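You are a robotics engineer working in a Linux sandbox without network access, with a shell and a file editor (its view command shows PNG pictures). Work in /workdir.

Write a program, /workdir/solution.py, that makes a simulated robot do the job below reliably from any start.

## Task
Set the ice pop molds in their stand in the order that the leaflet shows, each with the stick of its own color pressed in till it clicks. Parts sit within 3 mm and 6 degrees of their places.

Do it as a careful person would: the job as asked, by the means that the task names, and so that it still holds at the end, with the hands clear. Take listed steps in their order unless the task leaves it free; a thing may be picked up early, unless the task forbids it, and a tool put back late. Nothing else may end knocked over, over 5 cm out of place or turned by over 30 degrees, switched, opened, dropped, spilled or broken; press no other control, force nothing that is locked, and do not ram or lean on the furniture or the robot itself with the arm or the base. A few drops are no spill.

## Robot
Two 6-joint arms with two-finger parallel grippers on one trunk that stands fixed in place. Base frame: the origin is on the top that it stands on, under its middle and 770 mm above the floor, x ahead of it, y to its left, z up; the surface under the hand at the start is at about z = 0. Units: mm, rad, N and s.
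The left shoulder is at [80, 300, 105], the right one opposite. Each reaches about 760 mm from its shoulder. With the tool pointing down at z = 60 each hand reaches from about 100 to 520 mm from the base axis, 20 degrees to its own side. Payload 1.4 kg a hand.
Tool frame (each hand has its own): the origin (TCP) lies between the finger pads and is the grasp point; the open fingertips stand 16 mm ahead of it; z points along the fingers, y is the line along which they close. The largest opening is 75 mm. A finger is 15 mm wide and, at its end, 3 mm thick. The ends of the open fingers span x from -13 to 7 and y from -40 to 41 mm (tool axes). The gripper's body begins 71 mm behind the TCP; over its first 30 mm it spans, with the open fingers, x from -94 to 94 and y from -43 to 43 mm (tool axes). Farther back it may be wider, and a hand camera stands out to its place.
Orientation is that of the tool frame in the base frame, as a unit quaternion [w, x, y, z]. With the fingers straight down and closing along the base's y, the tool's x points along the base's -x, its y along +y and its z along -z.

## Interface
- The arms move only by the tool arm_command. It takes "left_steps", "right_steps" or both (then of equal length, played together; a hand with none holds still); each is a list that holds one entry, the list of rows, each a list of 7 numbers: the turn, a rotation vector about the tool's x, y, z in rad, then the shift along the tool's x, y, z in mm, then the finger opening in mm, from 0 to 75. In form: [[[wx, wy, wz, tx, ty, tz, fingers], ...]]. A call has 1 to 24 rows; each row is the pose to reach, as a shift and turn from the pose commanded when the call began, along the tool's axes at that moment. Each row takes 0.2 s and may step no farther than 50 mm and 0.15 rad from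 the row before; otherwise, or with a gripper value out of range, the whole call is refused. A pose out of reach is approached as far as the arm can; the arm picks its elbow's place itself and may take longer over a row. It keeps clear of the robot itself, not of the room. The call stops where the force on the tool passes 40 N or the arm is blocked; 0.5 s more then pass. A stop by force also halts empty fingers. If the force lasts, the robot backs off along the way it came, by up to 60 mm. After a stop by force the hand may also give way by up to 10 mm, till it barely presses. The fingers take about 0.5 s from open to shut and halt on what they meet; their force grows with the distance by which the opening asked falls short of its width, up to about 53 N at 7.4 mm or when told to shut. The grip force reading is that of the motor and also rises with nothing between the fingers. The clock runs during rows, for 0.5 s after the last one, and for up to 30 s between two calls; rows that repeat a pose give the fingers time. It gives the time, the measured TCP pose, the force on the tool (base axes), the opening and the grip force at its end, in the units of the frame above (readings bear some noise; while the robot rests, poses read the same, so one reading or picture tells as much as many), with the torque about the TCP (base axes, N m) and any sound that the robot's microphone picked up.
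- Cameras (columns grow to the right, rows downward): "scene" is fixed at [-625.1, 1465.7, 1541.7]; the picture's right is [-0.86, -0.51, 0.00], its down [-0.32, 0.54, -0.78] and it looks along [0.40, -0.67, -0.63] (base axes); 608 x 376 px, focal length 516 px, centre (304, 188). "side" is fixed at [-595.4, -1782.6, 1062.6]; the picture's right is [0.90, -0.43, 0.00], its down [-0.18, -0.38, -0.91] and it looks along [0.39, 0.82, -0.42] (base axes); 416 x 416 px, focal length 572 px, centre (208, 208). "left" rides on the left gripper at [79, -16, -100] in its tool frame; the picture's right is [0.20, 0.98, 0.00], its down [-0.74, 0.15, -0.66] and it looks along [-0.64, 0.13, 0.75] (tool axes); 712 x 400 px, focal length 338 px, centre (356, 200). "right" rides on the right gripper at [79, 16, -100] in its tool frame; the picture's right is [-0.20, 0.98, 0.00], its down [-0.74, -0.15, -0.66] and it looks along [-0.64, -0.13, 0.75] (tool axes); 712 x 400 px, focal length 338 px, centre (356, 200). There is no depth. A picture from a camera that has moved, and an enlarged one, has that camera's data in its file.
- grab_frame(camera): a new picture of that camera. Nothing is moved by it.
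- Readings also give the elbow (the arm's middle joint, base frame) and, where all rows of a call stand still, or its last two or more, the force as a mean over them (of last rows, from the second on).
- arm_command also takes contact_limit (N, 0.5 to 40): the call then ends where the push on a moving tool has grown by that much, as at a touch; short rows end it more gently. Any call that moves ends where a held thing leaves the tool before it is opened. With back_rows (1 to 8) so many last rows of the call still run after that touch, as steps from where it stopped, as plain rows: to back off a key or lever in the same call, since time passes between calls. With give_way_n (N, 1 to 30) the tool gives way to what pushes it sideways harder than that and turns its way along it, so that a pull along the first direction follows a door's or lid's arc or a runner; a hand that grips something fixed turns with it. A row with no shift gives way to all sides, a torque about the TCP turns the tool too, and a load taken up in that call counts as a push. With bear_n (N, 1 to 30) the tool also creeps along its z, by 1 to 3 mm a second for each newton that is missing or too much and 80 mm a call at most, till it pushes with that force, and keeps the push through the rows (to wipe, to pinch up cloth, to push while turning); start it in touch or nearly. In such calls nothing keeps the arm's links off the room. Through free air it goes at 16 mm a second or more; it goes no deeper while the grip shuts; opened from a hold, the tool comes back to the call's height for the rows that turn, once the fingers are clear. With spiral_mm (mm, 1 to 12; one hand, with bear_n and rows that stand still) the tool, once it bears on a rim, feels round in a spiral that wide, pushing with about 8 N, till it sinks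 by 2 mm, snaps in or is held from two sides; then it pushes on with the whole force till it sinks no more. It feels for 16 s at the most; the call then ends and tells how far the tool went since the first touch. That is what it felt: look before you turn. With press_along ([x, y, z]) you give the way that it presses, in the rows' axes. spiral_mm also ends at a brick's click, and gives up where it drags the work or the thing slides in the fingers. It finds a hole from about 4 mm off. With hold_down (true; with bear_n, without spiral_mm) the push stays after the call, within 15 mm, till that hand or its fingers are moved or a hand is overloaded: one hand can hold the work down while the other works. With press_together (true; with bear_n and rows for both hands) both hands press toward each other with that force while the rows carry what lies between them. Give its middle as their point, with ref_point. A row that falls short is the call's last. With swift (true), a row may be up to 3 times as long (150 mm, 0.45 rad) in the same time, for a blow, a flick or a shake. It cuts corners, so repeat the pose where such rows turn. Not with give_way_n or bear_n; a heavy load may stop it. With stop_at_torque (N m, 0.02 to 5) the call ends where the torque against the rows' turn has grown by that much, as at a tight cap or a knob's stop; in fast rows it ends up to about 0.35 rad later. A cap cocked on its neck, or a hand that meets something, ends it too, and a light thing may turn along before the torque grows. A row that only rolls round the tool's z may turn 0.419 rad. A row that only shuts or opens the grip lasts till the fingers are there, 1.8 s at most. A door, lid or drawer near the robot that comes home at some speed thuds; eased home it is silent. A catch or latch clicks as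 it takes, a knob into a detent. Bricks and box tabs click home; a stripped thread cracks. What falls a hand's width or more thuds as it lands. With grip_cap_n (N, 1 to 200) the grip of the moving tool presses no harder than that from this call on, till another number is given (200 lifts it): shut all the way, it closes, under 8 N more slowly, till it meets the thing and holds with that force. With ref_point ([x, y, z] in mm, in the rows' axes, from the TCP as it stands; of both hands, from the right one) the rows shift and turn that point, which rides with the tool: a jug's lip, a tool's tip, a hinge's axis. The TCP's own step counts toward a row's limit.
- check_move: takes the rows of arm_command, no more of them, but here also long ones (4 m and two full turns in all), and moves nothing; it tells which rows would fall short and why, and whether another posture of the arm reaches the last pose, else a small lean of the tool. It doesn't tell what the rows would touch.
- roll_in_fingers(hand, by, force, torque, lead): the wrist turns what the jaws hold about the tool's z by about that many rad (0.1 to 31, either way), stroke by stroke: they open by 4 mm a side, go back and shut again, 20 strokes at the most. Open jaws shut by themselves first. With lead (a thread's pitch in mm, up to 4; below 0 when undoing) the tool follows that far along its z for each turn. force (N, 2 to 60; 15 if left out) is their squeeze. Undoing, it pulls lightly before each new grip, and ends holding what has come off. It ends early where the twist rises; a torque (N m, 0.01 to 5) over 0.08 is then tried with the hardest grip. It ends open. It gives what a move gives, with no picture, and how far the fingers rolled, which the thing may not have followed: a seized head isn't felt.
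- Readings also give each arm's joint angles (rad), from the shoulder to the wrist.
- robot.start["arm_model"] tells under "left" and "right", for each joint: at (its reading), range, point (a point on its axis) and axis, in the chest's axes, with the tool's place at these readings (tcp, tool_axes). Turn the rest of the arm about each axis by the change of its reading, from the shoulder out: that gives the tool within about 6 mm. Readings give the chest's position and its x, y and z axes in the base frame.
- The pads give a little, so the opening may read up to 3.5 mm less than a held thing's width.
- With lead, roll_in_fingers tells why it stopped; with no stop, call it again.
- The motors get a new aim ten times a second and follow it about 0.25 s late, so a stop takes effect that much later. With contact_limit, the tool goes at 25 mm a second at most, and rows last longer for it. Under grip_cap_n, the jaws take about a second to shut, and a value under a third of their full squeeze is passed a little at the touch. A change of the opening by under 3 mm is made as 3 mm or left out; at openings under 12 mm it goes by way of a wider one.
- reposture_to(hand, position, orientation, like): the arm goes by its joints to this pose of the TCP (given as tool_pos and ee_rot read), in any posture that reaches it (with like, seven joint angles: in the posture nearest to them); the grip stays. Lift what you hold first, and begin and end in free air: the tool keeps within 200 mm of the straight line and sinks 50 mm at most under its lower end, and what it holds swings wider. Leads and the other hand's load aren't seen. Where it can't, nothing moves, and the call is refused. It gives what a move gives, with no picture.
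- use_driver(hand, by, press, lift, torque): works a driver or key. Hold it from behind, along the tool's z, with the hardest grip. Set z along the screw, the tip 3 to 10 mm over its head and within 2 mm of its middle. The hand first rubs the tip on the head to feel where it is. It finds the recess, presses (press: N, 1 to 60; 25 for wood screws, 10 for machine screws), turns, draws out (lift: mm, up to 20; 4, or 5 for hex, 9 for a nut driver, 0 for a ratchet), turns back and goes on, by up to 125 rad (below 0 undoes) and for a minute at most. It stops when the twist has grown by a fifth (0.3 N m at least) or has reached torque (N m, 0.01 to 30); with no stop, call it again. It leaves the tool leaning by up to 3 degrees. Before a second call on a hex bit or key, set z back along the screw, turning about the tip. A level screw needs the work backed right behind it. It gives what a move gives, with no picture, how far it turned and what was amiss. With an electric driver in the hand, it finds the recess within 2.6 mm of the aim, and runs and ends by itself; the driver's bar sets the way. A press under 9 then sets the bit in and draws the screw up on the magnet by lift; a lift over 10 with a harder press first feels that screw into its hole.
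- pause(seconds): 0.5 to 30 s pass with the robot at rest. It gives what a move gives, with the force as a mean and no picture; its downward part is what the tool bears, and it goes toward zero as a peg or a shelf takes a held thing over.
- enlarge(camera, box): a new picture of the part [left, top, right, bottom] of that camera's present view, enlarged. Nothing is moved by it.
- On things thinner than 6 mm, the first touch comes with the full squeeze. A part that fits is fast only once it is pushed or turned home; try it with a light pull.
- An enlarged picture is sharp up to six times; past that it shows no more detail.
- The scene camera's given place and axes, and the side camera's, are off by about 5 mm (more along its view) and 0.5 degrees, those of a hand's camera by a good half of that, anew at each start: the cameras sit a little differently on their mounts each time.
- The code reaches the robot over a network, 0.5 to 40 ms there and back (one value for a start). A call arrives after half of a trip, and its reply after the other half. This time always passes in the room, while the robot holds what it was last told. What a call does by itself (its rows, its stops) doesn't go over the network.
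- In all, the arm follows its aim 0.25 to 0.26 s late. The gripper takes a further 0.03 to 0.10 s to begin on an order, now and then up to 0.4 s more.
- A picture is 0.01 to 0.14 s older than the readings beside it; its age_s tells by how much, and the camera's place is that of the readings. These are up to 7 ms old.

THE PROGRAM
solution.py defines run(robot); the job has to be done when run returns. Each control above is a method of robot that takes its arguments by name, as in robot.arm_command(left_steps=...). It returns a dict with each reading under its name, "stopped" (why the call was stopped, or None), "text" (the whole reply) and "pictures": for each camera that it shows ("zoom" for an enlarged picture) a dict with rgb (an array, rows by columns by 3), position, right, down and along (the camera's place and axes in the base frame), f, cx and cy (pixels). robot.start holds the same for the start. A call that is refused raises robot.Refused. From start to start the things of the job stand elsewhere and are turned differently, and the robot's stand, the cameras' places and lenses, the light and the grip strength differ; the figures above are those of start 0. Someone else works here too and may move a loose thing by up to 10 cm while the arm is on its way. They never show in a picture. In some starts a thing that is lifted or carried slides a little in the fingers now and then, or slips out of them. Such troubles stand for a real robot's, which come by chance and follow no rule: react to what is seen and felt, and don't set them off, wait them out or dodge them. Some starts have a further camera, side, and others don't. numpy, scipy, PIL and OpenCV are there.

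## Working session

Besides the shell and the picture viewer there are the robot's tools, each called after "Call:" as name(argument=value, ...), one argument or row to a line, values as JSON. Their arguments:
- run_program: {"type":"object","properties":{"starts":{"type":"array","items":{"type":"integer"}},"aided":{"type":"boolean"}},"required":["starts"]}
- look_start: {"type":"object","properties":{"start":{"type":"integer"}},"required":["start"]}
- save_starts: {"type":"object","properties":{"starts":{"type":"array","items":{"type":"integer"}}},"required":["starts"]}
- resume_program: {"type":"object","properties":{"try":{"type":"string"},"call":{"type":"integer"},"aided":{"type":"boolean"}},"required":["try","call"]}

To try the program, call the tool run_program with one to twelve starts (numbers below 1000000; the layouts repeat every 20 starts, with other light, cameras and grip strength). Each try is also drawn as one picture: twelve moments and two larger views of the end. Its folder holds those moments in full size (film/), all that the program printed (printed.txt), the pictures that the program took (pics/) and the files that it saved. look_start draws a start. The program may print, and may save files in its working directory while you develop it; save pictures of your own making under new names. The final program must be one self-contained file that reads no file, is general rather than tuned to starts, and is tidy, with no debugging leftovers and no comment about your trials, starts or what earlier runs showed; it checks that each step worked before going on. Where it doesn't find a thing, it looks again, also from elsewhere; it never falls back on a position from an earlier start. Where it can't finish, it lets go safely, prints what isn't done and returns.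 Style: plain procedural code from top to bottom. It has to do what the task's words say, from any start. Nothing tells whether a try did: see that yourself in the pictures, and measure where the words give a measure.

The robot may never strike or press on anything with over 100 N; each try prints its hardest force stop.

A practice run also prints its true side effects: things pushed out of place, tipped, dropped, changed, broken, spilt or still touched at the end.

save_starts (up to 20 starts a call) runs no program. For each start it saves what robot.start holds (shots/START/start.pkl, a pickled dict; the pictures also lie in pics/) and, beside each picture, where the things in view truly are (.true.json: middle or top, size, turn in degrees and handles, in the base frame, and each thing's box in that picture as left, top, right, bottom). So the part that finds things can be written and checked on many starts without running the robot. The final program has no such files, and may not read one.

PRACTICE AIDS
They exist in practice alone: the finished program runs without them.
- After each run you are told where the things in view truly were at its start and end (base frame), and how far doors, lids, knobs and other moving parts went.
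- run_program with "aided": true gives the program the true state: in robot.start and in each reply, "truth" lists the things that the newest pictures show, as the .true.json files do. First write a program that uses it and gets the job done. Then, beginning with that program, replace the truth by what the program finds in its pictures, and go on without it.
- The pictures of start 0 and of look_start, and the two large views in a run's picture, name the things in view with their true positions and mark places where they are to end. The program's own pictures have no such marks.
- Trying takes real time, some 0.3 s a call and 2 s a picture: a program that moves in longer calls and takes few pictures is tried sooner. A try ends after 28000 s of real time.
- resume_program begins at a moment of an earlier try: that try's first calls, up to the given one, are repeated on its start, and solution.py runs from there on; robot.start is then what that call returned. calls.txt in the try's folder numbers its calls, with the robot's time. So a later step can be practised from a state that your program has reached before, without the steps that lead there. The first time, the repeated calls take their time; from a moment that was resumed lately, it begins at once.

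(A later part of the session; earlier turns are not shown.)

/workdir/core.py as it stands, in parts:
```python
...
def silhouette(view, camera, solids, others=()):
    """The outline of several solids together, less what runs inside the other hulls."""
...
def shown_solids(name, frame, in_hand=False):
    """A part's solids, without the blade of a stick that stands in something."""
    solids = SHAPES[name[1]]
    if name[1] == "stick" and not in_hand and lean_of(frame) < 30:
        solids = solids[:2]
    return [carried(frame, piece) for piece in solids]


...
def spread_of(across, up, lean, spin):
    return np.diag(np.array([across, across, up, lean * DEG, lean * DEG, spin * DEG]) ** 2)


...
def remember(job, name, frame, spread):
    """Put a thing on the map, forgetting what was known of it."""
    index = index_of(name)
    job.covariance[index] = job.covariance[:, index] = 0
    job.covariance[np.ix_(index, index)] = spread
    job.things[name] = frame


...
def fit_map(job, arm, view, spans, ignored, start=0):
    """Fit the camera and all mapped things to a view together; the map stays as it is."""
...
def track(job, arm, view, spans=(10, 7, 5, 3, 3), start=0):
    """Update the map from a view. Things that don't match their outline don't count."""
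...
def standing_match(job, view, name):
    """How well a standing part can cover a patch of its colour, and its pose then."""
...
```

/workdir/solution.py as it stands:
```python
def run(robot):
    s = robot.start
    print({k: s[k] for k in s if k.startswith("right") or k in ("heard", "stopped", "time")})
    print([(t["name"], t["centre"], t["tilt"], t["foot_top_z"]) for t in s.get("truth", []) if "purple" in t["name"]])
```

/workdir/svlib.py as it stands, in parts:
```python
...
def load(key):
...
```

View /workdir/v/a.png

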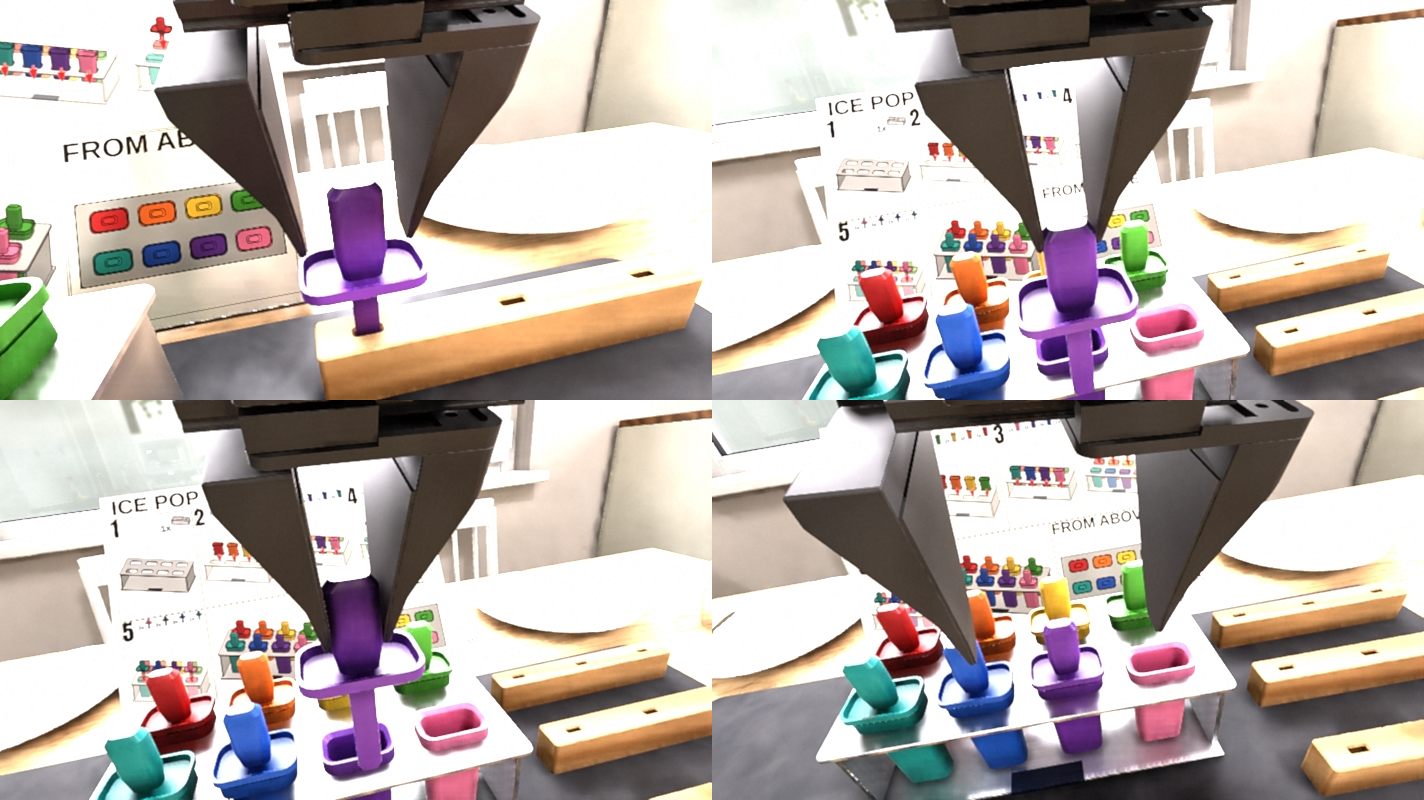

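Call:
resume_program(
  try="048_start96",
  call=673,
  aided=true,
)

```text
start 96: the program ran to its end; ended at 840 s after 0 calls; force stops 2, the hardest at 40 N; side effects: pop stick purple is still touched; picture: runs/052_start96/film.png
truly, at the start (base frame, mm): red ice pop mold middle [315.0, 230.0, 53.0], turned -90.0 degrees; orange ice pop mold middle [237.0, 380.0, 53.0], turned -90.0 degrees; yellow ice pop mold middle [393.0, 305.0, 53.0], turned -90.0 degrees; green ice pop mold middle [237.0, 230.0, 53.0], turned -90.0 degrees; teal ice pop mold middle [315.0, 380.0, 53.0], turned -90.0 degrees; blue ice pop mold middle [393.0, 230.0, 53.0], turned -90.0 degrees; purple ice pop mold middle [237.0, 305.0, 53.0], turned -90.0 degrees; pink ice pop mold middle [393.0, 380.0, 53.0], turned -90.0 degrees; red ice pop stick middle [237.0, -360.0, 66.0], turned -90.0 degrees; orange ice pop stick middle [392.0, -285.0, 66.0], turned -90.0 degrees; yellow ice pop stick middle [316.0, -210.0, 66.0], turned -90.0 degrees; green ice pop stick middle [392.0, -360.0, 66.0], turned -90.0 degrees; teal ice pop stick middle [236.0, -210.0, 66.0], turned -90.0 degrees; blue ice pop stick middle [316.0, -360.0, 66.0], turned -90.0 degrees; purple ice pop stick middle [392.0, -210.0, 66.0], turned -90.0 degrees; pink ice pop stick middle [237.0, -285.0, 66.0], turned -90.0 degrees
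truly, at the end (base frame, mm): red ice pop mold middle [355.0, 110.0, 61.0], turned -90.0 degrees; orange ice pop mold middle [354.0, 44.0, 61.0], turned -90.0 degrees; yellow ice pop mold middle [354.0, -22.0, 61.0], turned -90.0 degrees; green ice pop mold middle [354.0, -89.0, 61.0], turned -90.0 degrees; teal ice pop mold middle [295.0, 109.0, 61.0], turned -91.0 degrees; blue ice pop mold middle [294.0, 43.0, 61.0], turned -91.0 degrees; purple ice pop mold middle [295.0, -22.0, 61.0], turned -90.0 degrees; pink ice pop mold middle [294.0, -89.0, 61.0], turned -90.0 degrees; red ice pop stick middle [355.0, 110.0, 96.0], turned -91.0 degrees; orange ice pop stick middle [354.0, 43.0, 96.0], turned -89.0 degrees; yellow ice pop stick middle [354.0, -22.0, 96.0], turned -90.0 degrees; green ice pop stick middle [354.0, -88.0, 97.0], turned -90.0 degrees; teal ice pop stick middle [295.0, 110.0, 97.0], turned -91.0 degrees; blue ice pop stick middle [294.0, 44.0, 96.0], turned -91.0 degrees; purple ice pop stick middle [296.0, -21.0, 97.0], turned -89.0 degrees; pink ice pop stick middle [237.0, -285.0, 66.0], turned -90.0 degrees
{'stopped': None, 'time': 840.4, 'right_tool_pos': [296.1, -29.3, 151.6], 'right_ee_rot': [0.21, -0.035, 0.977, 0.0], 'right_force': [-0.8, 0.3, 20.7], 'right_moment': [0.16, -0.24, -0.03], 'right_gripper_width': 20.8, 'right_finger_force': 55.0, 'right_joint angles': [0.916, 0.194, 0.0, 1.504, 1.164, 1.894, 0.799], 'right_elbow': [103.2, -243.9, 364.1], "right joints allow a turn about the tool's z of": [1.222, -2.967]}
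[('purple ice pop mold', [295.0, -22.0, 61.0], 1, [17.0, 105.0]), ('purple ice pop stick', [296.0, -21.0, 97.0], 2, [43.0, 151.0])]
```

```bash
cd /workdir && cp final_v2.py solution.py && python3 - <<'EOF'
import pickle,glob,collections,numpy as np
C=collections.Counter(); odd=[]
for f in sorted(glob.glob('runs/*/log.pkl')):
    try: start,log=pickle.load(open(f,'rb'))
    except Exception as e: continue
    n=0
    for i,(name,kw,r) in enumerate(log):
        if isinstance(r,dict) and r.get('heard'):
            C[str(r['heard'])]+=1
            if 'snap' in str(r['heard']):
                n+=1
                h='right' if 'right_steps' in kw else 'left'
                z=r[h+'_tool_pos'][2]; F=r[h+'_force'][2]
                if z>150 or F<8 or r[h+'_gripper_width']>30: odd.append((f[5:17],i+1,h,r[h+'_tool_pos'],F,r[h+'_gripper_width'],r['heard']))
    if n>8: print(f,n)
print(C)
for o in odd: print(o)
EOF
grep -h " held " runs/*/dbg.txt | grep -v "change=\[-\?0\. \+-\?0\. \+-\?0\. \+-\?0\. \+-\?0\. \+-\?0\.\]" | cut -c1-120 | tail -70; grep -h " held " runs/*/dbg.txt | wc -l; nproc; free -g
```

```text
Counter({'snap': 372, 'thud': 25})
('007_start1/l', 79, 'right', [353.6, 116.0, 131.0], 5.8, 45.0, 'snap')
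('008_start1/l', 78, 'right', [349.2, 115.4, 134.1], -1.8, 32.7, 'snap')
('008_start4/l', 79, 'right', [354.2, 109.2, 165.0], -2.4, 40.0, 'snap')
('010_start1/l', 192, 'right', [350.4, 113.0, 154.5], 6.9, 21.0, 'snap')
('010_start1/l', 213, 'right', [348.8, 47.3, 138.7], 3.1, 21.0, 'snap')
('010_start1/l', 232, 'right', [350.4, -20.4, 138.2], 6.8, 21.0, 'snap')
('010_start2/l', 179, 'right', [355.9, 103.4, 165.1], 2.8, 20.7, 'snap')
('010_start2/l', 197, 'right', [354.7, 37.7, 138.6], 7.1, 21.1, 'snap')
('010_start2/l', 223, 'right', [357.8, -28.6, 137.2], 1.8, 21.1, 'snap')
('010_start2/l', 273, 'right', [299.1, 103.1, 141.3], 3.1, 21.1, 'snap')
('010_start3/l', 219, 'right', [362.1, 85.6, 153.5], 5.7, 20.7, 'snap')
('010_start3/l', 240, 'right', [362.2, 19.9, 131.8], 7.2, 20.9, 'snap')
('025_start2/l', 185, 'right', [358.8, 100.0, 136.3], 5.1, 21.5, 'snap')
('026_start0/l', 183, 'right', [364.2, 86.8, 132.3], 6.9, 21.4, 'snap')
('026_start0/l', 210, 'right', [361.9, 22.7, 132.5], 6.4, 20.9, 'snap')
('026_start0/l', 424, 'right', [302.1, -108.5, 134.9], -0.5, 20.9, 'snap')
('026_start1/l', 220, 'right', [351.1, 46.6, 136.9], 7.8, 21.0, 'snap')
('026_start1/l', 244, 'right', [351.8, -20.5, 136.4], 6.0, 21.0, 'snap')
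('026_start1/l', 266, 'right', [352.6, -87.6, 137.3], 5.8, 21.0, 'snap')
('026_start3/l', 189, 'right', [362.5, 83.6, 127.7], 7.9, 21.4, 'snap')
('026_start3/l', 218, 'right', [362.5, 19.0, 131.8], -4.4, 21.4, 'snap')
('026_start3/l', 264, 'right', [355.7, -106.4, 130.0], 7.2, 20.9, 'snap')
('026_start3/l', 343, 'right', [300.1, -46.5, 130.6], 7.6, 20.9, 'snap')
('026_start3/l', 364, 'right', [299.1, -110.3, 130.2], 6.1, 20.9, 'snap')
('026_start4/l', 345, 'right', [293.6, 35.3, 134.6], 6.1, 21.4, 'snap')
('026_start4/l', 465, 'right', [294.8, -94.5, 135.7], 6.4, 21.0, 'snap')
('027_start4/l', 3278, 'right', [293.4, -29.1, 134.5], 1.6, 21.0, 'snap')
('028_start5/l', 367, 'right', [351.2, -18.4, 139.7], 2.6, 21.1, 'snap')
('028_start5/l', 516, 'right', [290.3, -84.7, 139.8], 6.6, 21.1, 'snap')
('028_start7/l', 442, 'right', [289.2, -23.0, 140.6], -0.5, 21.1, 'snap')
('028_start8/l', 2243, 'right', [343.6, 55.4, 144.9], 6.0, 21.0, 'snap')
('028_start8/l', 2336, 'right', [283.8, 121.5, 148.6], -2.1, 21.3, 'snap')
('028_start9/l', 265, 'right', [353.0, -28.6, 136.8], 7.3, 20.9, 'snap')
('028_start9/l', 295, 'right', [354.8, -94.3, 137.4], 2.7, 20.9, 'snap')
('028_start9/l', 357, 'right', [294.6, 35.6, 138.2], 4.6, 21.3, 'snap')
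('032_start11/', 330, 'right', [352.9, -94.3, 134.9], -2.5, 21.0, 'snap')
('032_start11/', 419, 'right', [294.2, -31.5, 134.8], 3.3, 21.0, 'snap')
('034_start40/', 492, 'right', [303.3, -109.9, 134.4], -1.7, 21.0, 'snap')
('034_start41/', 385, 'right', [290.3, 46.1, 137.6], 5.1, 21.4, 'snap')
('034_start42/', 370, 'right', [299.7, 101.4, 136.0], 7.9, 21.3, 'snap')
('034_start43/', 811, 'right', [361.3, 20.3, 134.3], 0.5, 21.2, 'snap')
('034_start43/', 865, 'right', [358.5, -106.7, 131.8], 7.6, 21.1, 'snap')
('034_start53/', 366, 'right', [277.4, 60.0, 155.7], 9.8, 21.2, 'snap')
('034_start54/', 451, 'right', [295.2, -102.3, 131.8], 2.9, 21.0, 'snap')
('035_start11/', 543, 'right', [356.4, 100.1, 134.6], -2.4, 21.2, 'snap')
('035_start11/', 664, 'right', [294.7, 97.9, 137.8], 3.8, 21.2, 'snap')
('035_start12/', 375, 'right', [349.6, 105.5, 139.1], 3.1, 21.3, 'snap')
('036_start64/', 245, 'right', [353.4, 101.9, 137.8], 2.4, 21.3, 'snap')
('036_start64/', 334, 'right', [353.1, -92.8, 136.2], -3.5, 21.1, 'snap')
('036_start65/', 374, 'right', [292.3, 47.3, 141.1], 0.3, 21.3, 'snap')
('037_start15/', 747, 'right', [294.3, -92.7, 138.9], -2.1, 21.1, 'snap')
('037_start17/', 591, 'right', [347.7, -14.2, 144.2], 1.2, 21.2, 'snap')
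('037_start18/', 684, 'right', [291.8, -85.3, 140.7], 2.5, 21.0, 'snap')
('038_start1/l', 567, 'right', [288.1, 111.4, 141.8], 7.6, 21.3, 'snap')
('038_start19/', 727, 'left', [278.0, -27.5, 147.5], 0.7, 42.2, 'snap')
('038_start2/l', 634, 'right', [299.1, 33.8, 167.4], -1.8, 21.5, 'snap')
('040_start10/', 377, 'right', [284.3, 57.0, 146.0], -0.5, 21.2, 'snap')
('040_start14/', 264, 'right', [355.8, 26.2, 131.8], -2.5, 21.3, 'snap')
('040_start17/', 307, 'right', [345.2, -14.5, 142.2], 5.4, 21.1, 'snap')
('040_start17/', 344, 'right', [350.4, -81.6, 141.4], 1.4, 21.1, 'snap')
('042_start70/', 345, 'right', [350.1, -79.3, 143.8], 0.9, 21.0, 'snap')
('042_start73/', 347, 'right', [276.1, 127.4, 154.4], 9.5, 21.4, 'snap')
('042_start75/', 350, 'right', [293.4, 104.3, 137.9], 1.9, 21.4, 'snap')
('044_start16/', 243, 'right', [357.0, 99.3, 137.3], 4.5, 21.3, 'snap')
('049_start81/', 404, 'right', [351.4, -87.1, 139.2], 2.0, 21.2, 'snap')
('049_start95/', 741, 'right', [352.8, 40.6, 133.1], 7.9, 21.1, 'snap')
('049_start96/', 297, 'right', [353.2, 35.5, 134.6], 2.7, 21.1, 'snap')
335 t385 held share=0.92 swing=0 change=[-0.9 -0.9  1.3 -0.1 -0.5  0.9]
342 t391 held share=0.83 swing=0 change=[ 0.7 -0.1  0.8  0.1 -2.  -0.5]
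360 t412 held share=0.91 swing=0 change=[-0.2 -1.3  1.9  0.9 -1.   1.6]
365 t416 held share=0.85 swing=0 change=[-0.2 -0.5  1.5  0.7 -0.8  0.7]
398 t455 held share=0.82 swing=0 change=[ 0.1 -0.5  1.3  1.3 -2.   2.3]
436 t504 held share=0.84 swing=0 change=[-0.1 -0.6  1.   1.8 -1.8  2.1]
459 t535 held share=0.94 swing=0 change=[-1.1 -0.5  1.9  0.7  0.3  0.5]
464 t539 held share=0.88 swing=0 change=[ 0.8 -0.2  1.   0.5 -2.   0.9]
506 t579 held tight=0.78 best=0.95 change=[-0.7 -0.1  3.9 -0.1 -0.2 -1.1]
103 t125 !! seat_part (('orange', 'mold'),): it slipped out of the fingers stop=stopped in row 12 (left hand): the held 
2389 t647 held tight=0.77 best=0.92 change=[-1.7 -0.6  3.7  0.8 -0.3  0.5]
257 t306 held tight=0.78 best=0.91 change=[-0.9 -0.3  3.7  0.3  0.7 -0.1]
462 t320 held tight=0.74 best=0.94 change=[-1.  -0.   0.2 -2.  -0.6 -1.3]
39 t53 held tight=0.77 best=1.00 change=[-0.3  0.3  3.2 -0.4 -0.4 -0.4]
78 t98 !! seat_part (('yellow', 'mold'),): it slipped out of the fingers stop=stopped in row 4 (left hand): the held thi
214 t266 held tight=0.62 best=1.00 change=[-0.1  0.3  3.6 -0.4  1.4 -0.6]
73 t95 held tight=0.79 best=1.00 change=[ 0.4 -0.1  2.5 -0.2 -0.6  0.1]
84 t105 held tight=0.35 best=0.98 change=[ 2.3  0.1  5.5 -0.2  3.8  0.4]
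138 t168 held tight=0.77 best=0.96 change=[ 0.1 -0.1  2.7 -0.3 -0.3 -0.8]
74 t96 held tight=0.74 best=0.97 change=[ 0.2  0.9  2.7 -0.3 -0.5 -0.4]
104 t120 held tight=0.73 best=0.98 change=[ 1.1 -0.6  4.  -0.1 -0.3 -0.6]
275 t318 held tight=0.67 best=0.90 change=[-1.8  0.3  3.9 -0.1  2.2 -0.3]
359 t424 held tight=0.11 best=0.87 change=[0.7 0.1 7.9 0.6 5.2 1.5]
45 t56 held tight=0.74 best=0.97 change=[-0.6  0.3  3.5 -0.4 -0.3 -0.2]
85 t101 !! seat_part (('orange', 'mold'),): it slipped out of the fingers stop=stopped in row 3 (left hand): the held th
220 t254 held tight=0.72 best=1.00 change=[ 0.   0.3  3.1 -0.3 -0.2 -0.4]
279 t333 held tight=0.77 best=0.95 change=[-1.8  0.3  4.2 -0.6  0.3 -0.7]
1332 t982 held tight=0.67 best=0.98 change=[-1.1 -0.1  4.6 -0.   0.7 -0.5]
293 t351 held tight=0.73 best=0.95 change=[-2.4  0.   3.8  0.3 -0.6  1.3]
103 t126 !! seat_part (('red', 'mold'),): it slipped out of the fingers stop=stopped in row 4 (left hand): the held thin
227 t258 held tight=0.51 best=0.95 change=[ 2.2  1.   7.8 -0.5  1.7 -0.8]
38 t58 held tight=0.49 best=0.97 change=[ 2.6  0.3  7.8 -0.1  1.1  0.8]
144 t194 held tight=0.75 best=0.97 change=[ 0.9  0.4  0.  -0.6  2.2 -0.8]
327 t410 held tight=0.78 best=0.98 change=[ 1.7  1.1  1.4 -0.4 -1.3 -1.1]
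1569 t885 held tight=0.78 best=0.92 change=[-0.4  0.4  7.  -4.2  4.8 -2.5]
1827 t1195 held tight=0.68 best=0.95 change=[-0.7  0.   3.9  0.   0.9 -0.4]
651 t704 held tight=0.78 best=0.94 change=[-1.  -0.2  3.6  0.7  0.7  1. ]
38 t56 held tight=0.44 best=0.92 change=[ 3.3 -0.1 14.5  0.3  3.2  1. ]
110 t142 held tight=0.48 best=0.99 change=[ 1.  -0.1  4.6 -0.5  2.7 -0.5]
81 t102 held tight=0.68 best=1.00 change=[ 1.2 -0.3  6.5 -0.2 -1.6  0.4]
4988 t1546 held tight=0.51 best=0.97 change=[-3.8  0.1  1.4 -0.6 -0.7 -1.8]
216 t141 held tight=0.70 best=1.00 change=[ 1.   0.6  4.4 -0.1 -0.2 -0.4]
38 t54 held tight=0.75 best=0.99 change=[ 0.4  0.6  3.   0.1 -0.5  0.8]
98 t121 !! seat_part (('red', 'mold'),): it slipped out of the fingers stop=stopped in row 4 (left hand): the held thing
293 t342 held tight=0.78 best=0.94 change=[-1.5 -0.2  3.6  0.5  1.2  0.2]
384 t458 held tight=0.71 best=0.86 change=[-0.7 -0.6  2.5  0.8  1.   0.3]
422 t496 held tight=0.78 best=0.92 change=[-1.3 -0.6  4.3  0.7 -0.4  0.8]
463 t537 held tight=0.73 best=0.92 change=[-1.3 -0.4  4.2  0.4 -0.6 -0.2]
122 t148 held tight=0.46 best=0.99 change=[ 3.6  0.6  9.9 -0.2 -0.1 -0.7]
163 t195 held tight=0.73 best=1.00 change=[ 0.9  0.3  2.6 -0.  -0.3 -0.1]
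269 t326 held tight=0.66 best=0.93 change=[-1.8 -0.6  5.   1.5  0.5  1.3]
306 t367 held tight=0.69 best=0.97 change=[-1.6 -0.1  4.5  0.7 -0.2  1.2]
340 t407 held tight=0.15 best=0.95 change=[ 1.5 -1.   7.2  1.1  0.4  0.6]
362 t433 held tight=0.61 best=0.84 change=[-1.3 -0.7  3.6  0.6  0.8  0.5]
418 t491 held tight=0.65 best=0.95 change=[-1.3 -0.1  4.8  0.3  0.1  0.8]
450 t528 held tight=0.75 best=0.93 change=[-0.2 -0.4  3.6  0.6  0.8  0.3]
56 t71 !! seat_part (('orange', 'mold'),): Trouble('it slipped out of the fingers') stop=stopped in row 4 (left hand): t
122 t145 held tight=0.50 best=0.99 change=[ 3.1  0.2  8.6  0.1 -0.4  0.1]
39 t54 held tight=0.69 best=0.95 change=[-0.2  0.7  2.9 -0.3 -0.6 -0.1]
96 t117 held tight=0.73 best=0.97 change=[ 0.4 -0.2  3.  -0.2 -0.4 -0.3]
83 t98 !! seat_part (('yellow', 'mold'),): Trouble('it slipped out of the fingers') stop=stopped in row 3 (left hand): t
125 t146 held tight=0.52 best=0.99 change=[ 2.8  1.1  5.6 -0.1 -0.5 -0.4]
292 t343 held tight=0.70 best=0.90 change=[-0.2 -0.5  3.7  0.9 -1.2  1.3]
393 t457 held tight=0.78 best=0.92 change=[-1.8  0.3  2.   0.4  2.9  0.7]
93 t116 held tight=0.75 best=0.97 change=[ 0.2  0.1  2.8 -0.2 -0.4  0.1]
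109 t137 held tight=0.67 best=1.00 change=[ 1.8 -1.   5.   0.2 -1.7  0.1]
251 t290 held tight=0.75 best=0.99 change=[ 1.5 -0.6  1.9 -0.4 -0.7 -0.1]
204 t252 !! seat_part (('orange', 'mold'),): Trouble('it slipped out of the fingers') stop=stopped in row 4 (left hand):
193 t225 held tight=0.59 best=1.00 change=[ 2.8 -0.2  5.5  0.  -1.5  0.6]
351 t427 held tight=0.61 best=0.81 change=[-2.   0.6  4.2 -0.7  0.9 -0.7]
902
2
               total        used        free      shared  buff/cache   available
Mem:               3           0           3           0           0           3
Swap:              0           0           0
```

```bash
cd /workdir && awk '$1>=615 && $1<=660' runs/038_start2/dbg.txt | cut -c1-200; echo; awk '$1>=700 && $1<=740' runs/038_start19/dbg.txt | cut -c1-200; python3 - <<'EOF'
import pickle,glob,collections,numpy as np
C=collections.Counter()
for f in sorted(glob.glob('runs/*/log.pkl')):
    try: start,log=pickle.load(open(f,'rb'))
    except Exception as e: continue
    for i,(name,kw,r) in enumerate(log):
        if isinstance(r,dict) and r.get('heard'): C[name,str(r['heard'])]+=1
print(C)
EOF
cat > solution.py <<'EOF'
def run(robot):
    s = robot.start
    print({k: s[k] for k in s if k.startswith("right") or k in ("heard", "stopped", "time")})
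    print([(t["name"], t["centre"], t["tilt"], t["foot_top_z"]) for t in s.get("truth", []) if "purple" in t["name"]])
EOF
```

```text
615 t739 search truth=([294.0, 109.0, 61.0], -90.0, 0, [17.0, 105.0])
615 t739 !! search (('teal', 'mold'),): it can't be found stop=None truth=([294.0, 109.0, 61.0], -90.0, 0, [17.0, 105.0])
619 t741 == blue stick hand=right tilt=27.50 askew=15.00 width=21.78 height=8 flip=0.00 cost=14.50
621 t744 check seen=0.84/85 err=[4.6 1.2 0.2 0.1]
623 t746 check seen=0.89/95 err=[4.5 1.2 0.2 0.1]
628 t753 held tight=0.95 best=1.05 change=[0. 0. 0. 0. 0. 0.]
628 t753 inhand err=[ 3.6  0.  -1.9  0.1] stand=0.72/50 mold=1.00/19 support=0.81
632 t757 entered h=-16.07 err=[ 4.  -1.2 -0.7 -0.2]
633 t759 lowered h=28.10 err=[ 4.5 -0.4 -1.5 -0. ]
637 t762 seated seen=0.02/43 err=[  4.    0.8 -29.7] TRUE ([294.0, 43.0, 126.0], -90.0, 2, [72.0, 180.0])
639 t764 seated seen=0.02/49 err=[  4.    0.8 -29.7] TRUE ([294.0, 43.0, 126.0], -90.0, 2, [72.0, 180.0])
641 t765 seated seen=0.02/41 err=[  4.    0.8 -29.7] TRUE ([294.0, 43.0, 126.0], -90.0, 2, [72.0, 180.0])
641 t765 !! seat_part (('blue', 'stick'),): it is not seen at its seat stop=None truth=([294.0, 43.0, 126.0], -90.0, 2, [72.0, 180.0])
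647 t775 close spot=[297.9  43.9 114.3]
650 t780 close spot=[297.9  43.9 114.3]
653 t783 close spot=[297.9  43.9 114.3]
653 t783 free share=0.96 overlap=0.81 views=3 pose=[295.5  41.8 177.8] r[ 2.3 -1.3  0.6] mid=[296.7  44.  124.8] lean=2.63 truth=([294.0, 43.0, 126.0], -90.0, 2, [72.0, 180.0])
653 t783 rival share=0.15 overlap=0.55 lean=56.46
656 t787 close spot=[292.7 108.  117.4]
659 t792 close spot=[292.7 108.  117.4]

701 t758 close spot=[208.4 -72.2  50. ]
704 t761 close spot=[208.4 -72.2  50. ]
704 t761 free share=0.87 overlap=0.88 views=3 pose=[167.7 -78.9  13.7] r[128.5  32.4 -94.8] mid=[212.1 -54.7  29.3] lean=107.09 truth=([215.0, -56.0, 29.0], -62.0, 108, [-3.0, 61.0])
704 t761 rival share=0.87 overlap=0.88 lean=107.03
707 t766 == purple stick hand=left tilt=80.00 askew=0.00 width=22.00 height=8 flip=0.00 cost=260
710 t776 check seen=0.88/115 err=[-3.4  1.1  1.8] TRUE ([215.0, -56.0, 29.0], -62.0, 108, [-3.0, 61.0])
712 t778 check seen=0.87/143 err=[-3.6  1.2  1.6] TRUE ([215.0, -56.0, 29.0], -62.0, 108, [-3.0, 61.0])
718 t788 held tight=0.85 best=0.95 change=[0. 0. 0. 0. 0. 0.]
718 t788 inhand err=[-6.3 -1.4 -1.3  1. ] stand=None mold=None support=0.58
725 t794 entered h=-11.91 err=[-5.4  0.1 -1.3  1.7]
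726 t796 lowered h=7.51 err=[-6.7 -1.2 -0.9  1. ]
732 t805 close spot=[289.4 -21.3 122.1]
735 t810 close spot=[289.4 -21.3 122.1]
738 t813 close spot=[289.4 -21.3 122.1]
738 t813 free share=0.66 overlap=0.66 views=3 pose=[290.1 -23.4 147.9] r[ 2.8 -0.5 -1.4] mid=[290.7 -20.8  94.9] lean=2.85 truth=([295.0, -24.0, 97.0], 88.0, 2, [43.0, 151.0])
738 t813 rival share=0.27 overlap=0.49 lean=55.42
Counter({('arm_command', 'snap'): 372, ('arm_command', 'thud'): 25})
```

Call:
resume_program(
  try="048_start96",
  call=671,
  aided=true,
)

```text
start 96: the program ran to its end; ended at 837 s after 0 calls; force stops 2, the hardest at 40 N; side effects: pop stick purple is still touched; picture: runs/053_start96/film.png
truly, at the start (base frame, mm): red ice pop mold middle [315.0, 230.0, 53.0], turned -90.0 degrees; orange ice pop mold middle [237.0, 380.0, 53.0], turned -90.0 degrees; yellow ice pop mold middle [393.0, 305.0, 53.0], turned -90.0 degrees; green ice pop mold middle [237.0, 230.0, 53.0], turned -90.0 degrees; teal ice pop mold middle [315.0, 380.0, 53.0], turned -90.0 degrees; blue ice pop mold middle [393.0, 230.0, 53.0], turned -90.0 degrees; purple ice pop mold middle [237.0, 305.0, 53.0], turned -90.0 degrees; pink ice pop mold middle [393.0, 380.0, 53.0], turned -90.0 degrees; red ice pop stick middle [237.0, -360.0, 66.0], turned -90.0 degrees; orange ice pop stick middle [392.0, -285.0, 66.0], turned -90.0 degrees; yellow ice pop stick middle [316.0, -210.0, 66.0], turned -90.0 degrees; green ice pop stick middle [392.0, -360.0, 66.0], turned -90.0 degrees; teal ice pop stick middle [236.0, -210.0, 66.0], turned -90.0 degrees; blue ice pop stick middle [316.0, -360.0, 66.0], turned -90.0 degrees; purple ice pop stick middle [392.0, -210.0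, 66.0], turned -90.0 degrees; pink ice pop stick middle [237.0, -285.0, 66.0], turned -90.0 degrees
truly, at the end (base frame, mm): red ice pop mold middle [355.0, 110.0, 61.0], turned -90.0 degrees; orange ice pop mold middle [354.0, 44.0, 61.0], turned -90.0 degrees; yellow ice pop mold middle [354.0, -22.0, 61.0], turned -90.0 degrees; green ice pop mold middle [354.0, -89.0, 61.0], turned -90.0 degrees; teal ice pop mold middle [295.0, 109.0, 61.0], turned -91.0 degrees; blue ice pop mold middle [294.0, 43.0, 61.0], turned -91.0 degrees; purple ice pop mold middle [295.0, -22.0, 61.0], turned -90.0 degrees; pink ice pop mold middle [294.0, -89.0, 61.0], turned -90.0 degrees; red ice pop stick middle [355.0, 110.0, 96.0], turned -91.0 degrees; orange ice pop stick middle [354.0, 43.0, 96.0], turned -89.0 degrees; yellow ice pop stick middle [354.0, -22.0, 96.0], turned -90.0 degrees; green ice pop stick middle [354.0, -88.0, 97.0], turned -90.0 degrees; teal ice pop stick middle [295.0, 110.0, 97.0], turned -91.0 degrees; blue ice pop stick middle [294.0, 44.0, 96.0], turned -91.0 degrees; purple ice pop stick middle [296.0, -21.0, 97.0], turned -90.0 degrees; pink ice pop stick middle [237.0, -285.0, 66.0], turned -90.0 degrees
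{'stopped': None, 'time': 837.1, 'right_tool_pos': [296.8, -28.6, 153.0], 'right_ee_rot': [0.211, -0.032, 0.977, 0.002], 'right_force': [0.1, 1.5, 15.9], 'right_moment': [0.14, -0.12, -0.02], 'right_gripper_width': 20.8, 'right_finger_force': 55.0, 'right_joint angles': [0.916, 0.194, 0.0, 1.499, 1.166, 1.892, 0.805], 'right_elbow': [103.2, -243.9, 364.1], "right joints allow a turn about the tool's z of": [1.222, -2.967]}
[('purple ice pop mold', [295.0, -22.0, 61.0], 1, [17.0, 106.0]), ('purple ice pop stick', [296.0, -21.0, 97.0], 3, [43.0, 151.0])]
```

```bash
cd /workdir && cp final_v2.py solution.py && awk '$1>=560 && $1<=616' runs/038_start2/dbg.txt | cut -c1-190 | grep -v close; python3 - <<'EOF'
import pickle,glob,os,cv2,numpy as np
def pics(run):
    return sorted((f for f in glob.glob(run+'/pics/*.png') if '/000_' not in f),key=lambda f:int(os.path.basename(f).split('_')[0]))
rows=[]
for run in ['049_start95','049_start96','049_start81','048_start89']:
    p=pics('runs/'+run)
    rows.append(np.hstack([cv2.imread(p[k])[::-1,::-1][100:,:600] for k in (7,8,9)]))
cv2.imwrite('v/a.png',np.vstack(rows))
EOF
```

```text
563 t679 search truth=([294.0, 109.0, 61.0], -90.0, 0, [17.0, 105.0])
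566 t681 search truth=([294.0, 109.0, 61.0], -90.0, 0, [17.0, 105.0])
569 t685 search truth=([294.0, 109.0, 61.0], -90.0, 0, [17.0, 105.0])
573 t688 search truth=([294.0, 109.0, 61.0], -90.0, 0, [17.0, 105.0])
576 t690 search truth=([294.0, 109.0, 61.0], -90.0, 0, [17.0, 105.0])
579 t692 search truth=([294.0, 109.0, 61.0], -90.0, 0, [17.0, 105.0])
582 t695 search truth=([294.0, 109.0, 61.0], -90.0, 0, [17.0, 105.0])
585 t698 search truth=([294.0, 109.0, 61.0], -90.0, 0, [17.0, 105.0])
595 t713 hole share=0.02
595 t713 free share=0.08 overlap=0.57 views=3 pose=[294.5 109.4 106.8] r[ -0.6  -0.5 147.8] mid=[294.9 109.5  62.8] lean=0.58 truth=([294.0, 109.0, 61.0], -90.0, 0, [17.0, 105.0])
595 t713 rival share=0.08 overlap=0.57 lean=0.00
599 t720 search truth=([294.0, 109.0, 61.0], -90.0, 0, [17.0, 105.0])
602 t724 search truth=([294.0, 109.0, 61.0], -90.0, 0, [17.0, 105.0])
605 t726 search truth=([294.0, 109.0, 61.0], -90.0, 0, [17.0, 105.0])
609 t733 search truth=([294.0, 109.0, 61.0], -90.0, 0, [17.0, 105.0])
612 t735 search truth=([294.0, 109.0, 61.0], -90.0, 0, [17.0, 105.0])
615 t739 search truth=([294.0, 109.0, 61.0], -90.0, 0, [17.0, 105.0])
615 t739 !! search (('teal', 'mold'),): it can't be found stop=None truth=([294.0, 109.0, 61.0], -90.0, 0, [17.0, 105.0])
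```

View /workdir/v/a.png

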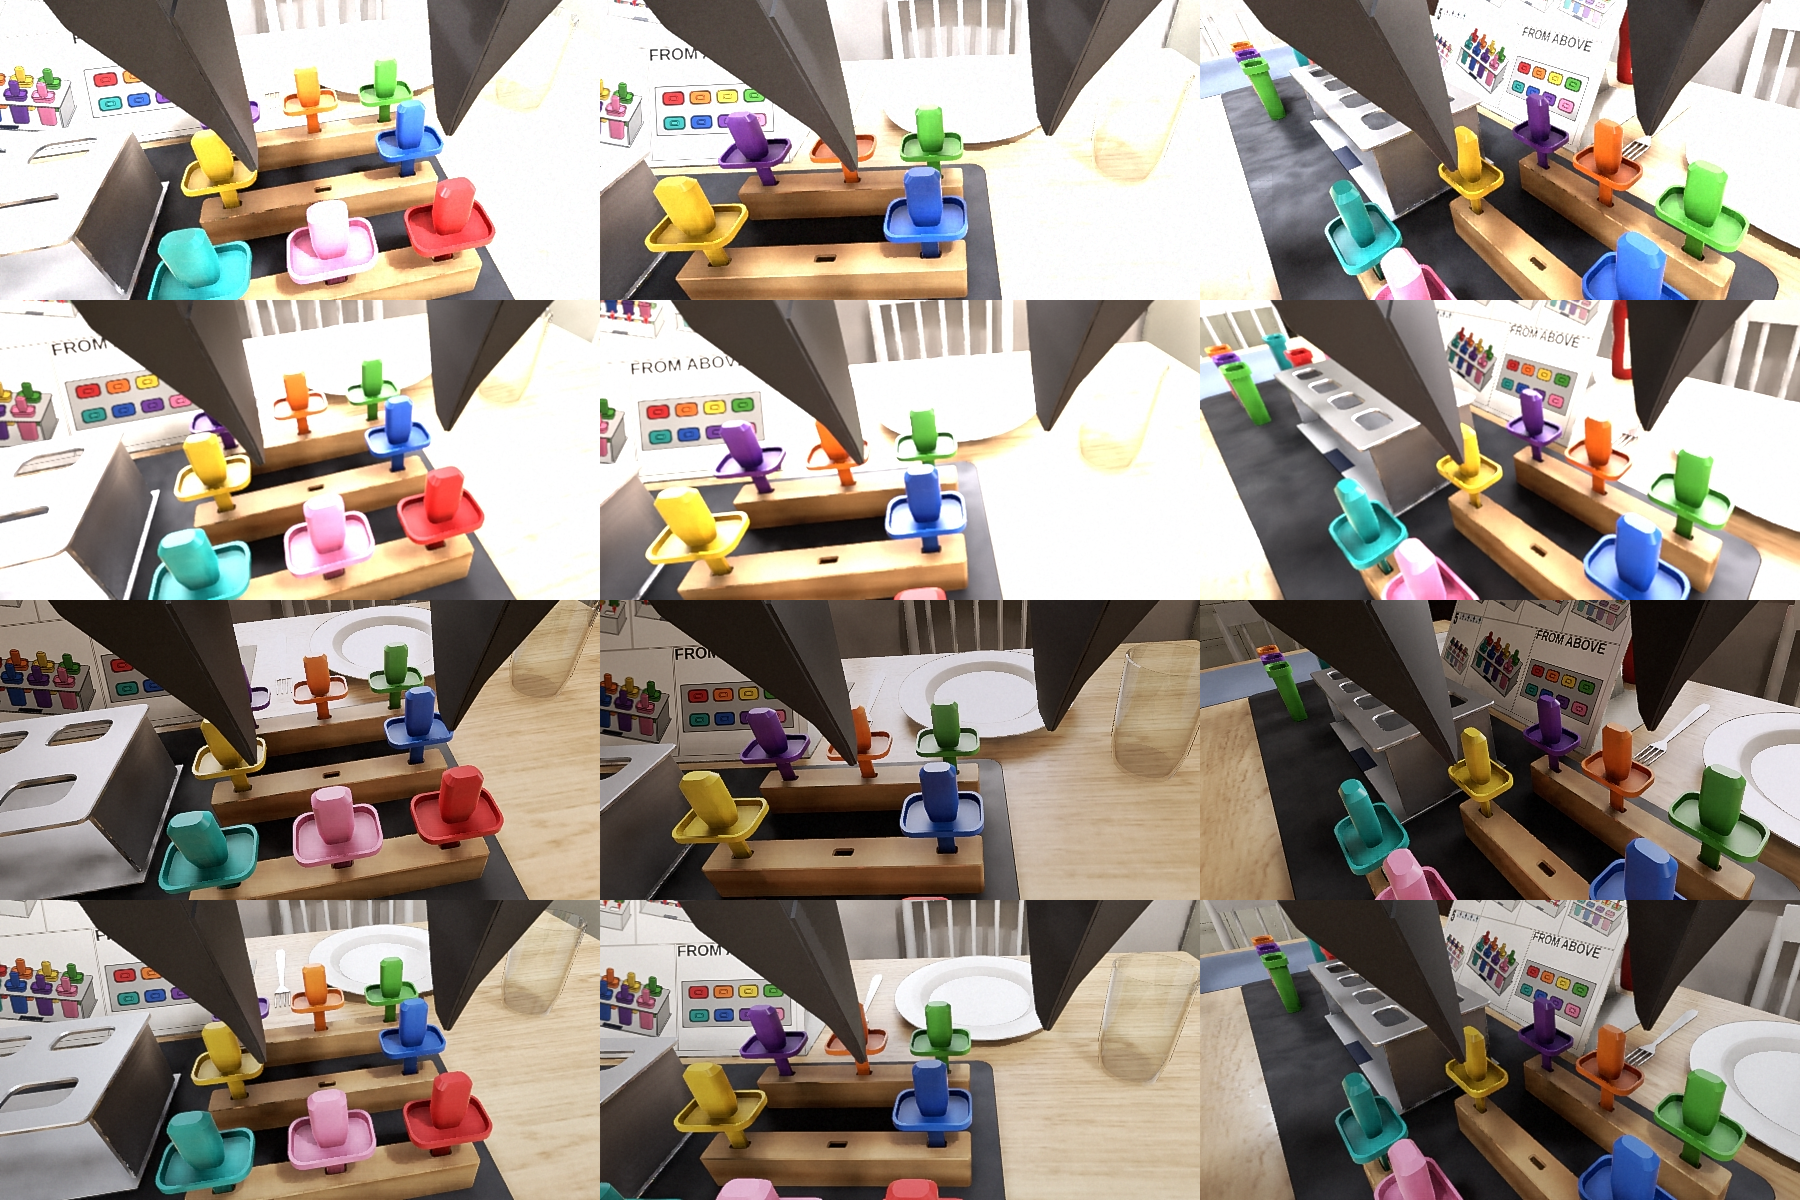

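```bash
cd /workdir && cat > snap.py <<'EOF'
# snap.py RUN... : replay logged runs and pickle the state before every take_view-based decision
import sys,glob,pickle,cv2,importlib.util,os,copy,numpy as np
from types import SimpleNamespace
def load(src):
    spec=importlib.util.spec_from_file_location('sol',src); S=importlib.util.module_from_spec(spec); spec.loader.exec_module(S); return S
class End(BaseException): pass
def snapshot(run):
    S=load(run+'/solution.py')
    start,log=pickle.load(open(run+'/log.pkl','rb'))
    files={c:sorted((f for f in glob.glob(f'{run}/pics/*_{c}.png') if '/000_' not in f),key=lambda f:int(os.path.basename(f).split('_')[0])) for c in ('left','right','scene','side','zoom')}
    out=[]; cur={}
    class Replay:
        class Refused(Exception): pass
        def __init__(s): s.start=start; s.i=0; s.n={c:0 for c in files}
        def __getattr__(s,name):
            def call(**kw):
                if s.i>=len(log): raise End()
                n,k,r=log[s.i]; s.i+=1
                if n!=name: print('DIVERGED at',s.i,n,name); raise End()
                if isinstance(r,tuple): raise s.Refused(r[1])
                r=dict(r)
                if r.get('pictures'):
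                    r['pictures']={c:dict(p) for c,p in r['pictures'].items()}
                    for c,p in r['pictures'].items():
                        cur.update(file=files[c][s.n[c]],pic=dict(p),truth=r.get('truth'),call=s.i)
                        p['rgb']=cv2.imread(files[c][s.n[c]])[...,::-1].copy(); s.n[c]+=1
                return r
            return call
    take=S.take_view
    def take_view(job,arm):
        state=copy.deepcopy({k:v for k,v in vars(job).items() if k not in('robot','reply','troubles')})
        state['reply']={k:v for k,v in job.reply.items() if k not in('pictures','arm_model')}
        v=take(job,arm)
        f=sys._getframe(1); who=f.f_code.co_name
        if who=='look': f=f.f_back; who=f.f_code.co_name
        out.append(dict(cur,state=state,hand=arm.hand,who=who,name=f.f_locals.get('name'),run=os.path.basename(run)))
        return v
    S.take_view=take_view; S.Rec.save=lambda s:None
    os.chdir('/tmp')
    try: S.run(Replay())
    except End: pass
    os.makedirs('/workdir/snaps',exist_ok=True)
    pickle.dump(out,open('/workdir/snaps/'+os.path.basename(run)+'.pkl','wb')); print(run,len(out))
def revive(S,s):
    """job, arm with a robot that gives the snapshot's picture"""
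    st=copy.deepcopy(s['state']); job=SimpleNamespace(**st); job.troubles={}
    pic=dict(s['pic'],rgb=cv2.imread(s['file'])[...,::-1].copy())
    job.robot=SimpleNamespace(grab_frame=lambda camera:{'pictures':{camera:pic},'truth':s['truth']},log=[('grab_frame',{},{'truth':s['truth']})])
    return job,job.arms[s['hand']]
if __name__=='__main__':
    for r in sys.argv[1:]: snapshot(glob.glob(f'/workdir/runs/*{r}*')[-1])
EOF
ls runs | tail -90 | tr '\n' ' '; df -h /workdir | tail -1
export OMP_NUM_THREADS=1 OPENBLAS_NUM_THREADS=1
(time python3 snap.py 049_start95 ) 2>&1 | tail -5 & (python3 snap.py 049_start96 049_start81) 2>&1 | tail; wait
```

```text
028_start9 029_start8 030_start8 031_start8 032_start10 032_start11 032_start12 033_start20 033_start21 033_start22 033_start23 033_start33 033_start34 033_start35 033_start36 034_start40 034_start41 034_start42 034_start43 034_start53 034_start54 035_start10 035_start11 035_start12 035_start13 036_start63 036_start64 036_start65 037_start15 037_start16 037_start17 037_start18 038_start1 038_start19 038_start2 039_start0 039_start3 039_start5 039_start7 039_start9 040_start10 040_start14 040_start17 040_start8 041_start70 041_start71 041_start72 041_start73 041_start74 041_start75 042_start70 042_start73 042_start75 043_start73 044_start16 044_start43 044_start53 044_start63 045_start76 045_start77 045_start78 045_start79 045_start80 045_start81 046_start82 046_start83 046_start84 046_start85 046_start86 046_start87 047_start80 048_start88 048_start89 048_start90 048_start91 048_start92 048_start93 048_start94 048_start95 048_start96 048_start97 048_start98 048_start99 049_start81 049_start95 049_start96 050_start96 051_start96 052_start96 053_start96 /dev/vda        252G  7.5G   74G  10% /
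All molds stand in the leaflet's order, and every stick has clicked.
/workdir/runs/049_start96 110
All molds stand in the leaflet's order, and every stick has clicked.
/workdir/runs/049_start81 100
/workdir/runs/049_start95 320

real	3m38.467s
user	3m30.769s
sys	0m1.321s
```

```bash
cd /workdir && cat > u1.py <<'EOF'
import sys,pickle,cv2,numpy as np
from snap import *
S=load('/workdir/core.py'); S.DBG=lambda *a,**k:None
np.set_printoptions(precision=2,suppress=True,linewidth=200)
ims=[]
for run in ('049_start81','049_start95','049_start96'):
    L=pickle.load(open(f'snaps/{run}.pkl','rb'))
    # state after the survey, picture 7
    s=dict(L[12]); s.update({k:L[7][k] for k in('file','pic','truth','hand')}); s['state']=dict(s['state'],reply=L[7]['state']['reply'])
    job,arm=revive(S,s)
    view=S.take_view(job,arm); S.track(job,arm,view,S.WIDE)
    print(run,{k:(round(v[0],2),v[1]) for k,v in view.seen.items()})
    for kind in('stick','mold'):
        name=('pink',kind); ov,fr=S.standing_match(job,view,name); print(kind,ov,fr if fr is None else fr[:3,3],name in job.things)
    name=('pink','stick'); ov,fr=S.standing_match(job,view,name)
    if fr is not None:
        S.remember(job,name,fr,S.spread_of(20,.3,1,15)); fit=S.fit_map(job,arm,view,(14,12,10,8,6,4,3),())
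        print(fit.seen.get(name),fit.frames[name][:3,3],len(S.silhouette(view,fit.camera,S.shown_solids(name,fit.frames[name]))[1]))
    im=view.image.astype(np.uint8)[...,::-1].copy()
    m=np.dstack([view.maps['pink'],view.glare_maps['pink'],view.maps['red']])*255
    z=lambda a: cv2.resize(a[::-1,::-1][270:400,250:510].astype(np.uint8),None,fx=3,fy=3,interpolation=cv2.INTER_NEAREST)
    ims.append(np.hstack([z(im),z(m)]))
cv2.imwrite('v/a.png',np.vstack(ims))
EOF
python3 u1.py
```

```text
049_start81 {('red', 'stick'): (np.float64(0.82), 62), ('teal', 'stick'): (np.float64(0.97), 68), ('blue', 'stick'): (np.float64(0.77), 35), ('yellow', 'stick'): (np.float64(0.78), 40), ('orange', 'stick'): (np.float64(0.59), 39), ('green', 'stick'): (np.float64(0.77), 35), ('purple', 'stick'): (np.float64(0.77), 13), 'stand': (np.float64(0.95), 165)}
stick 0.7433117935604442 [ 231.87 -285.74  119.  ] False
mold 0.5312012025022759 [ 230.42 -287.53   97.  ] True
(np.float64(0.515625), 64) [ 232.23 -285.31  118.9 ] 72
049_start95 {('teal', 'stick'): (np.float64(0.98), 45), ('red', 'stick'): (np.float64(0.8), 60), ('yellow', 'stick'): (np.float64(0.73), 37), ('blue', 'stick'): (np.float64(0.67), 46), ('orange', 'stick'): (np.float64(0.36), 39), ('purple', 'stick'): (np.float64(0.62), 8), ('green', 'stick'): (np.float64(0.91), 33), 'stand': (np.float64(0.44), 139)}
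stick 0.0 None False
mold 0.0 None True
049_start96 {('teal', 'stick'): (np.float64(0.93), 43), ('red', 'stick'): (np.float64(0.88), 57), ('yellow', 'stick'): (np.float64(0.65), 54), ('blue', 'stick'): (np.float64(0.7), 46), ('orange', 'stick'): (np.float64(0.5), 40), ('purple', 'stick'): (np.float64(0.56), 9), ('green', 'stick'): (np.float64(0.59), 32), 'stand': (np.float64(0.57), 134)}
stick 0.5556450088093894 [ 240.28 -278.86  119.  ] False
mold 0.4807002212499357 [ 225.41 -277.72   97.  ] True
(np.float64(0.25396825396825395), 63) [ 242.88 -280.35  119.01] 65
```

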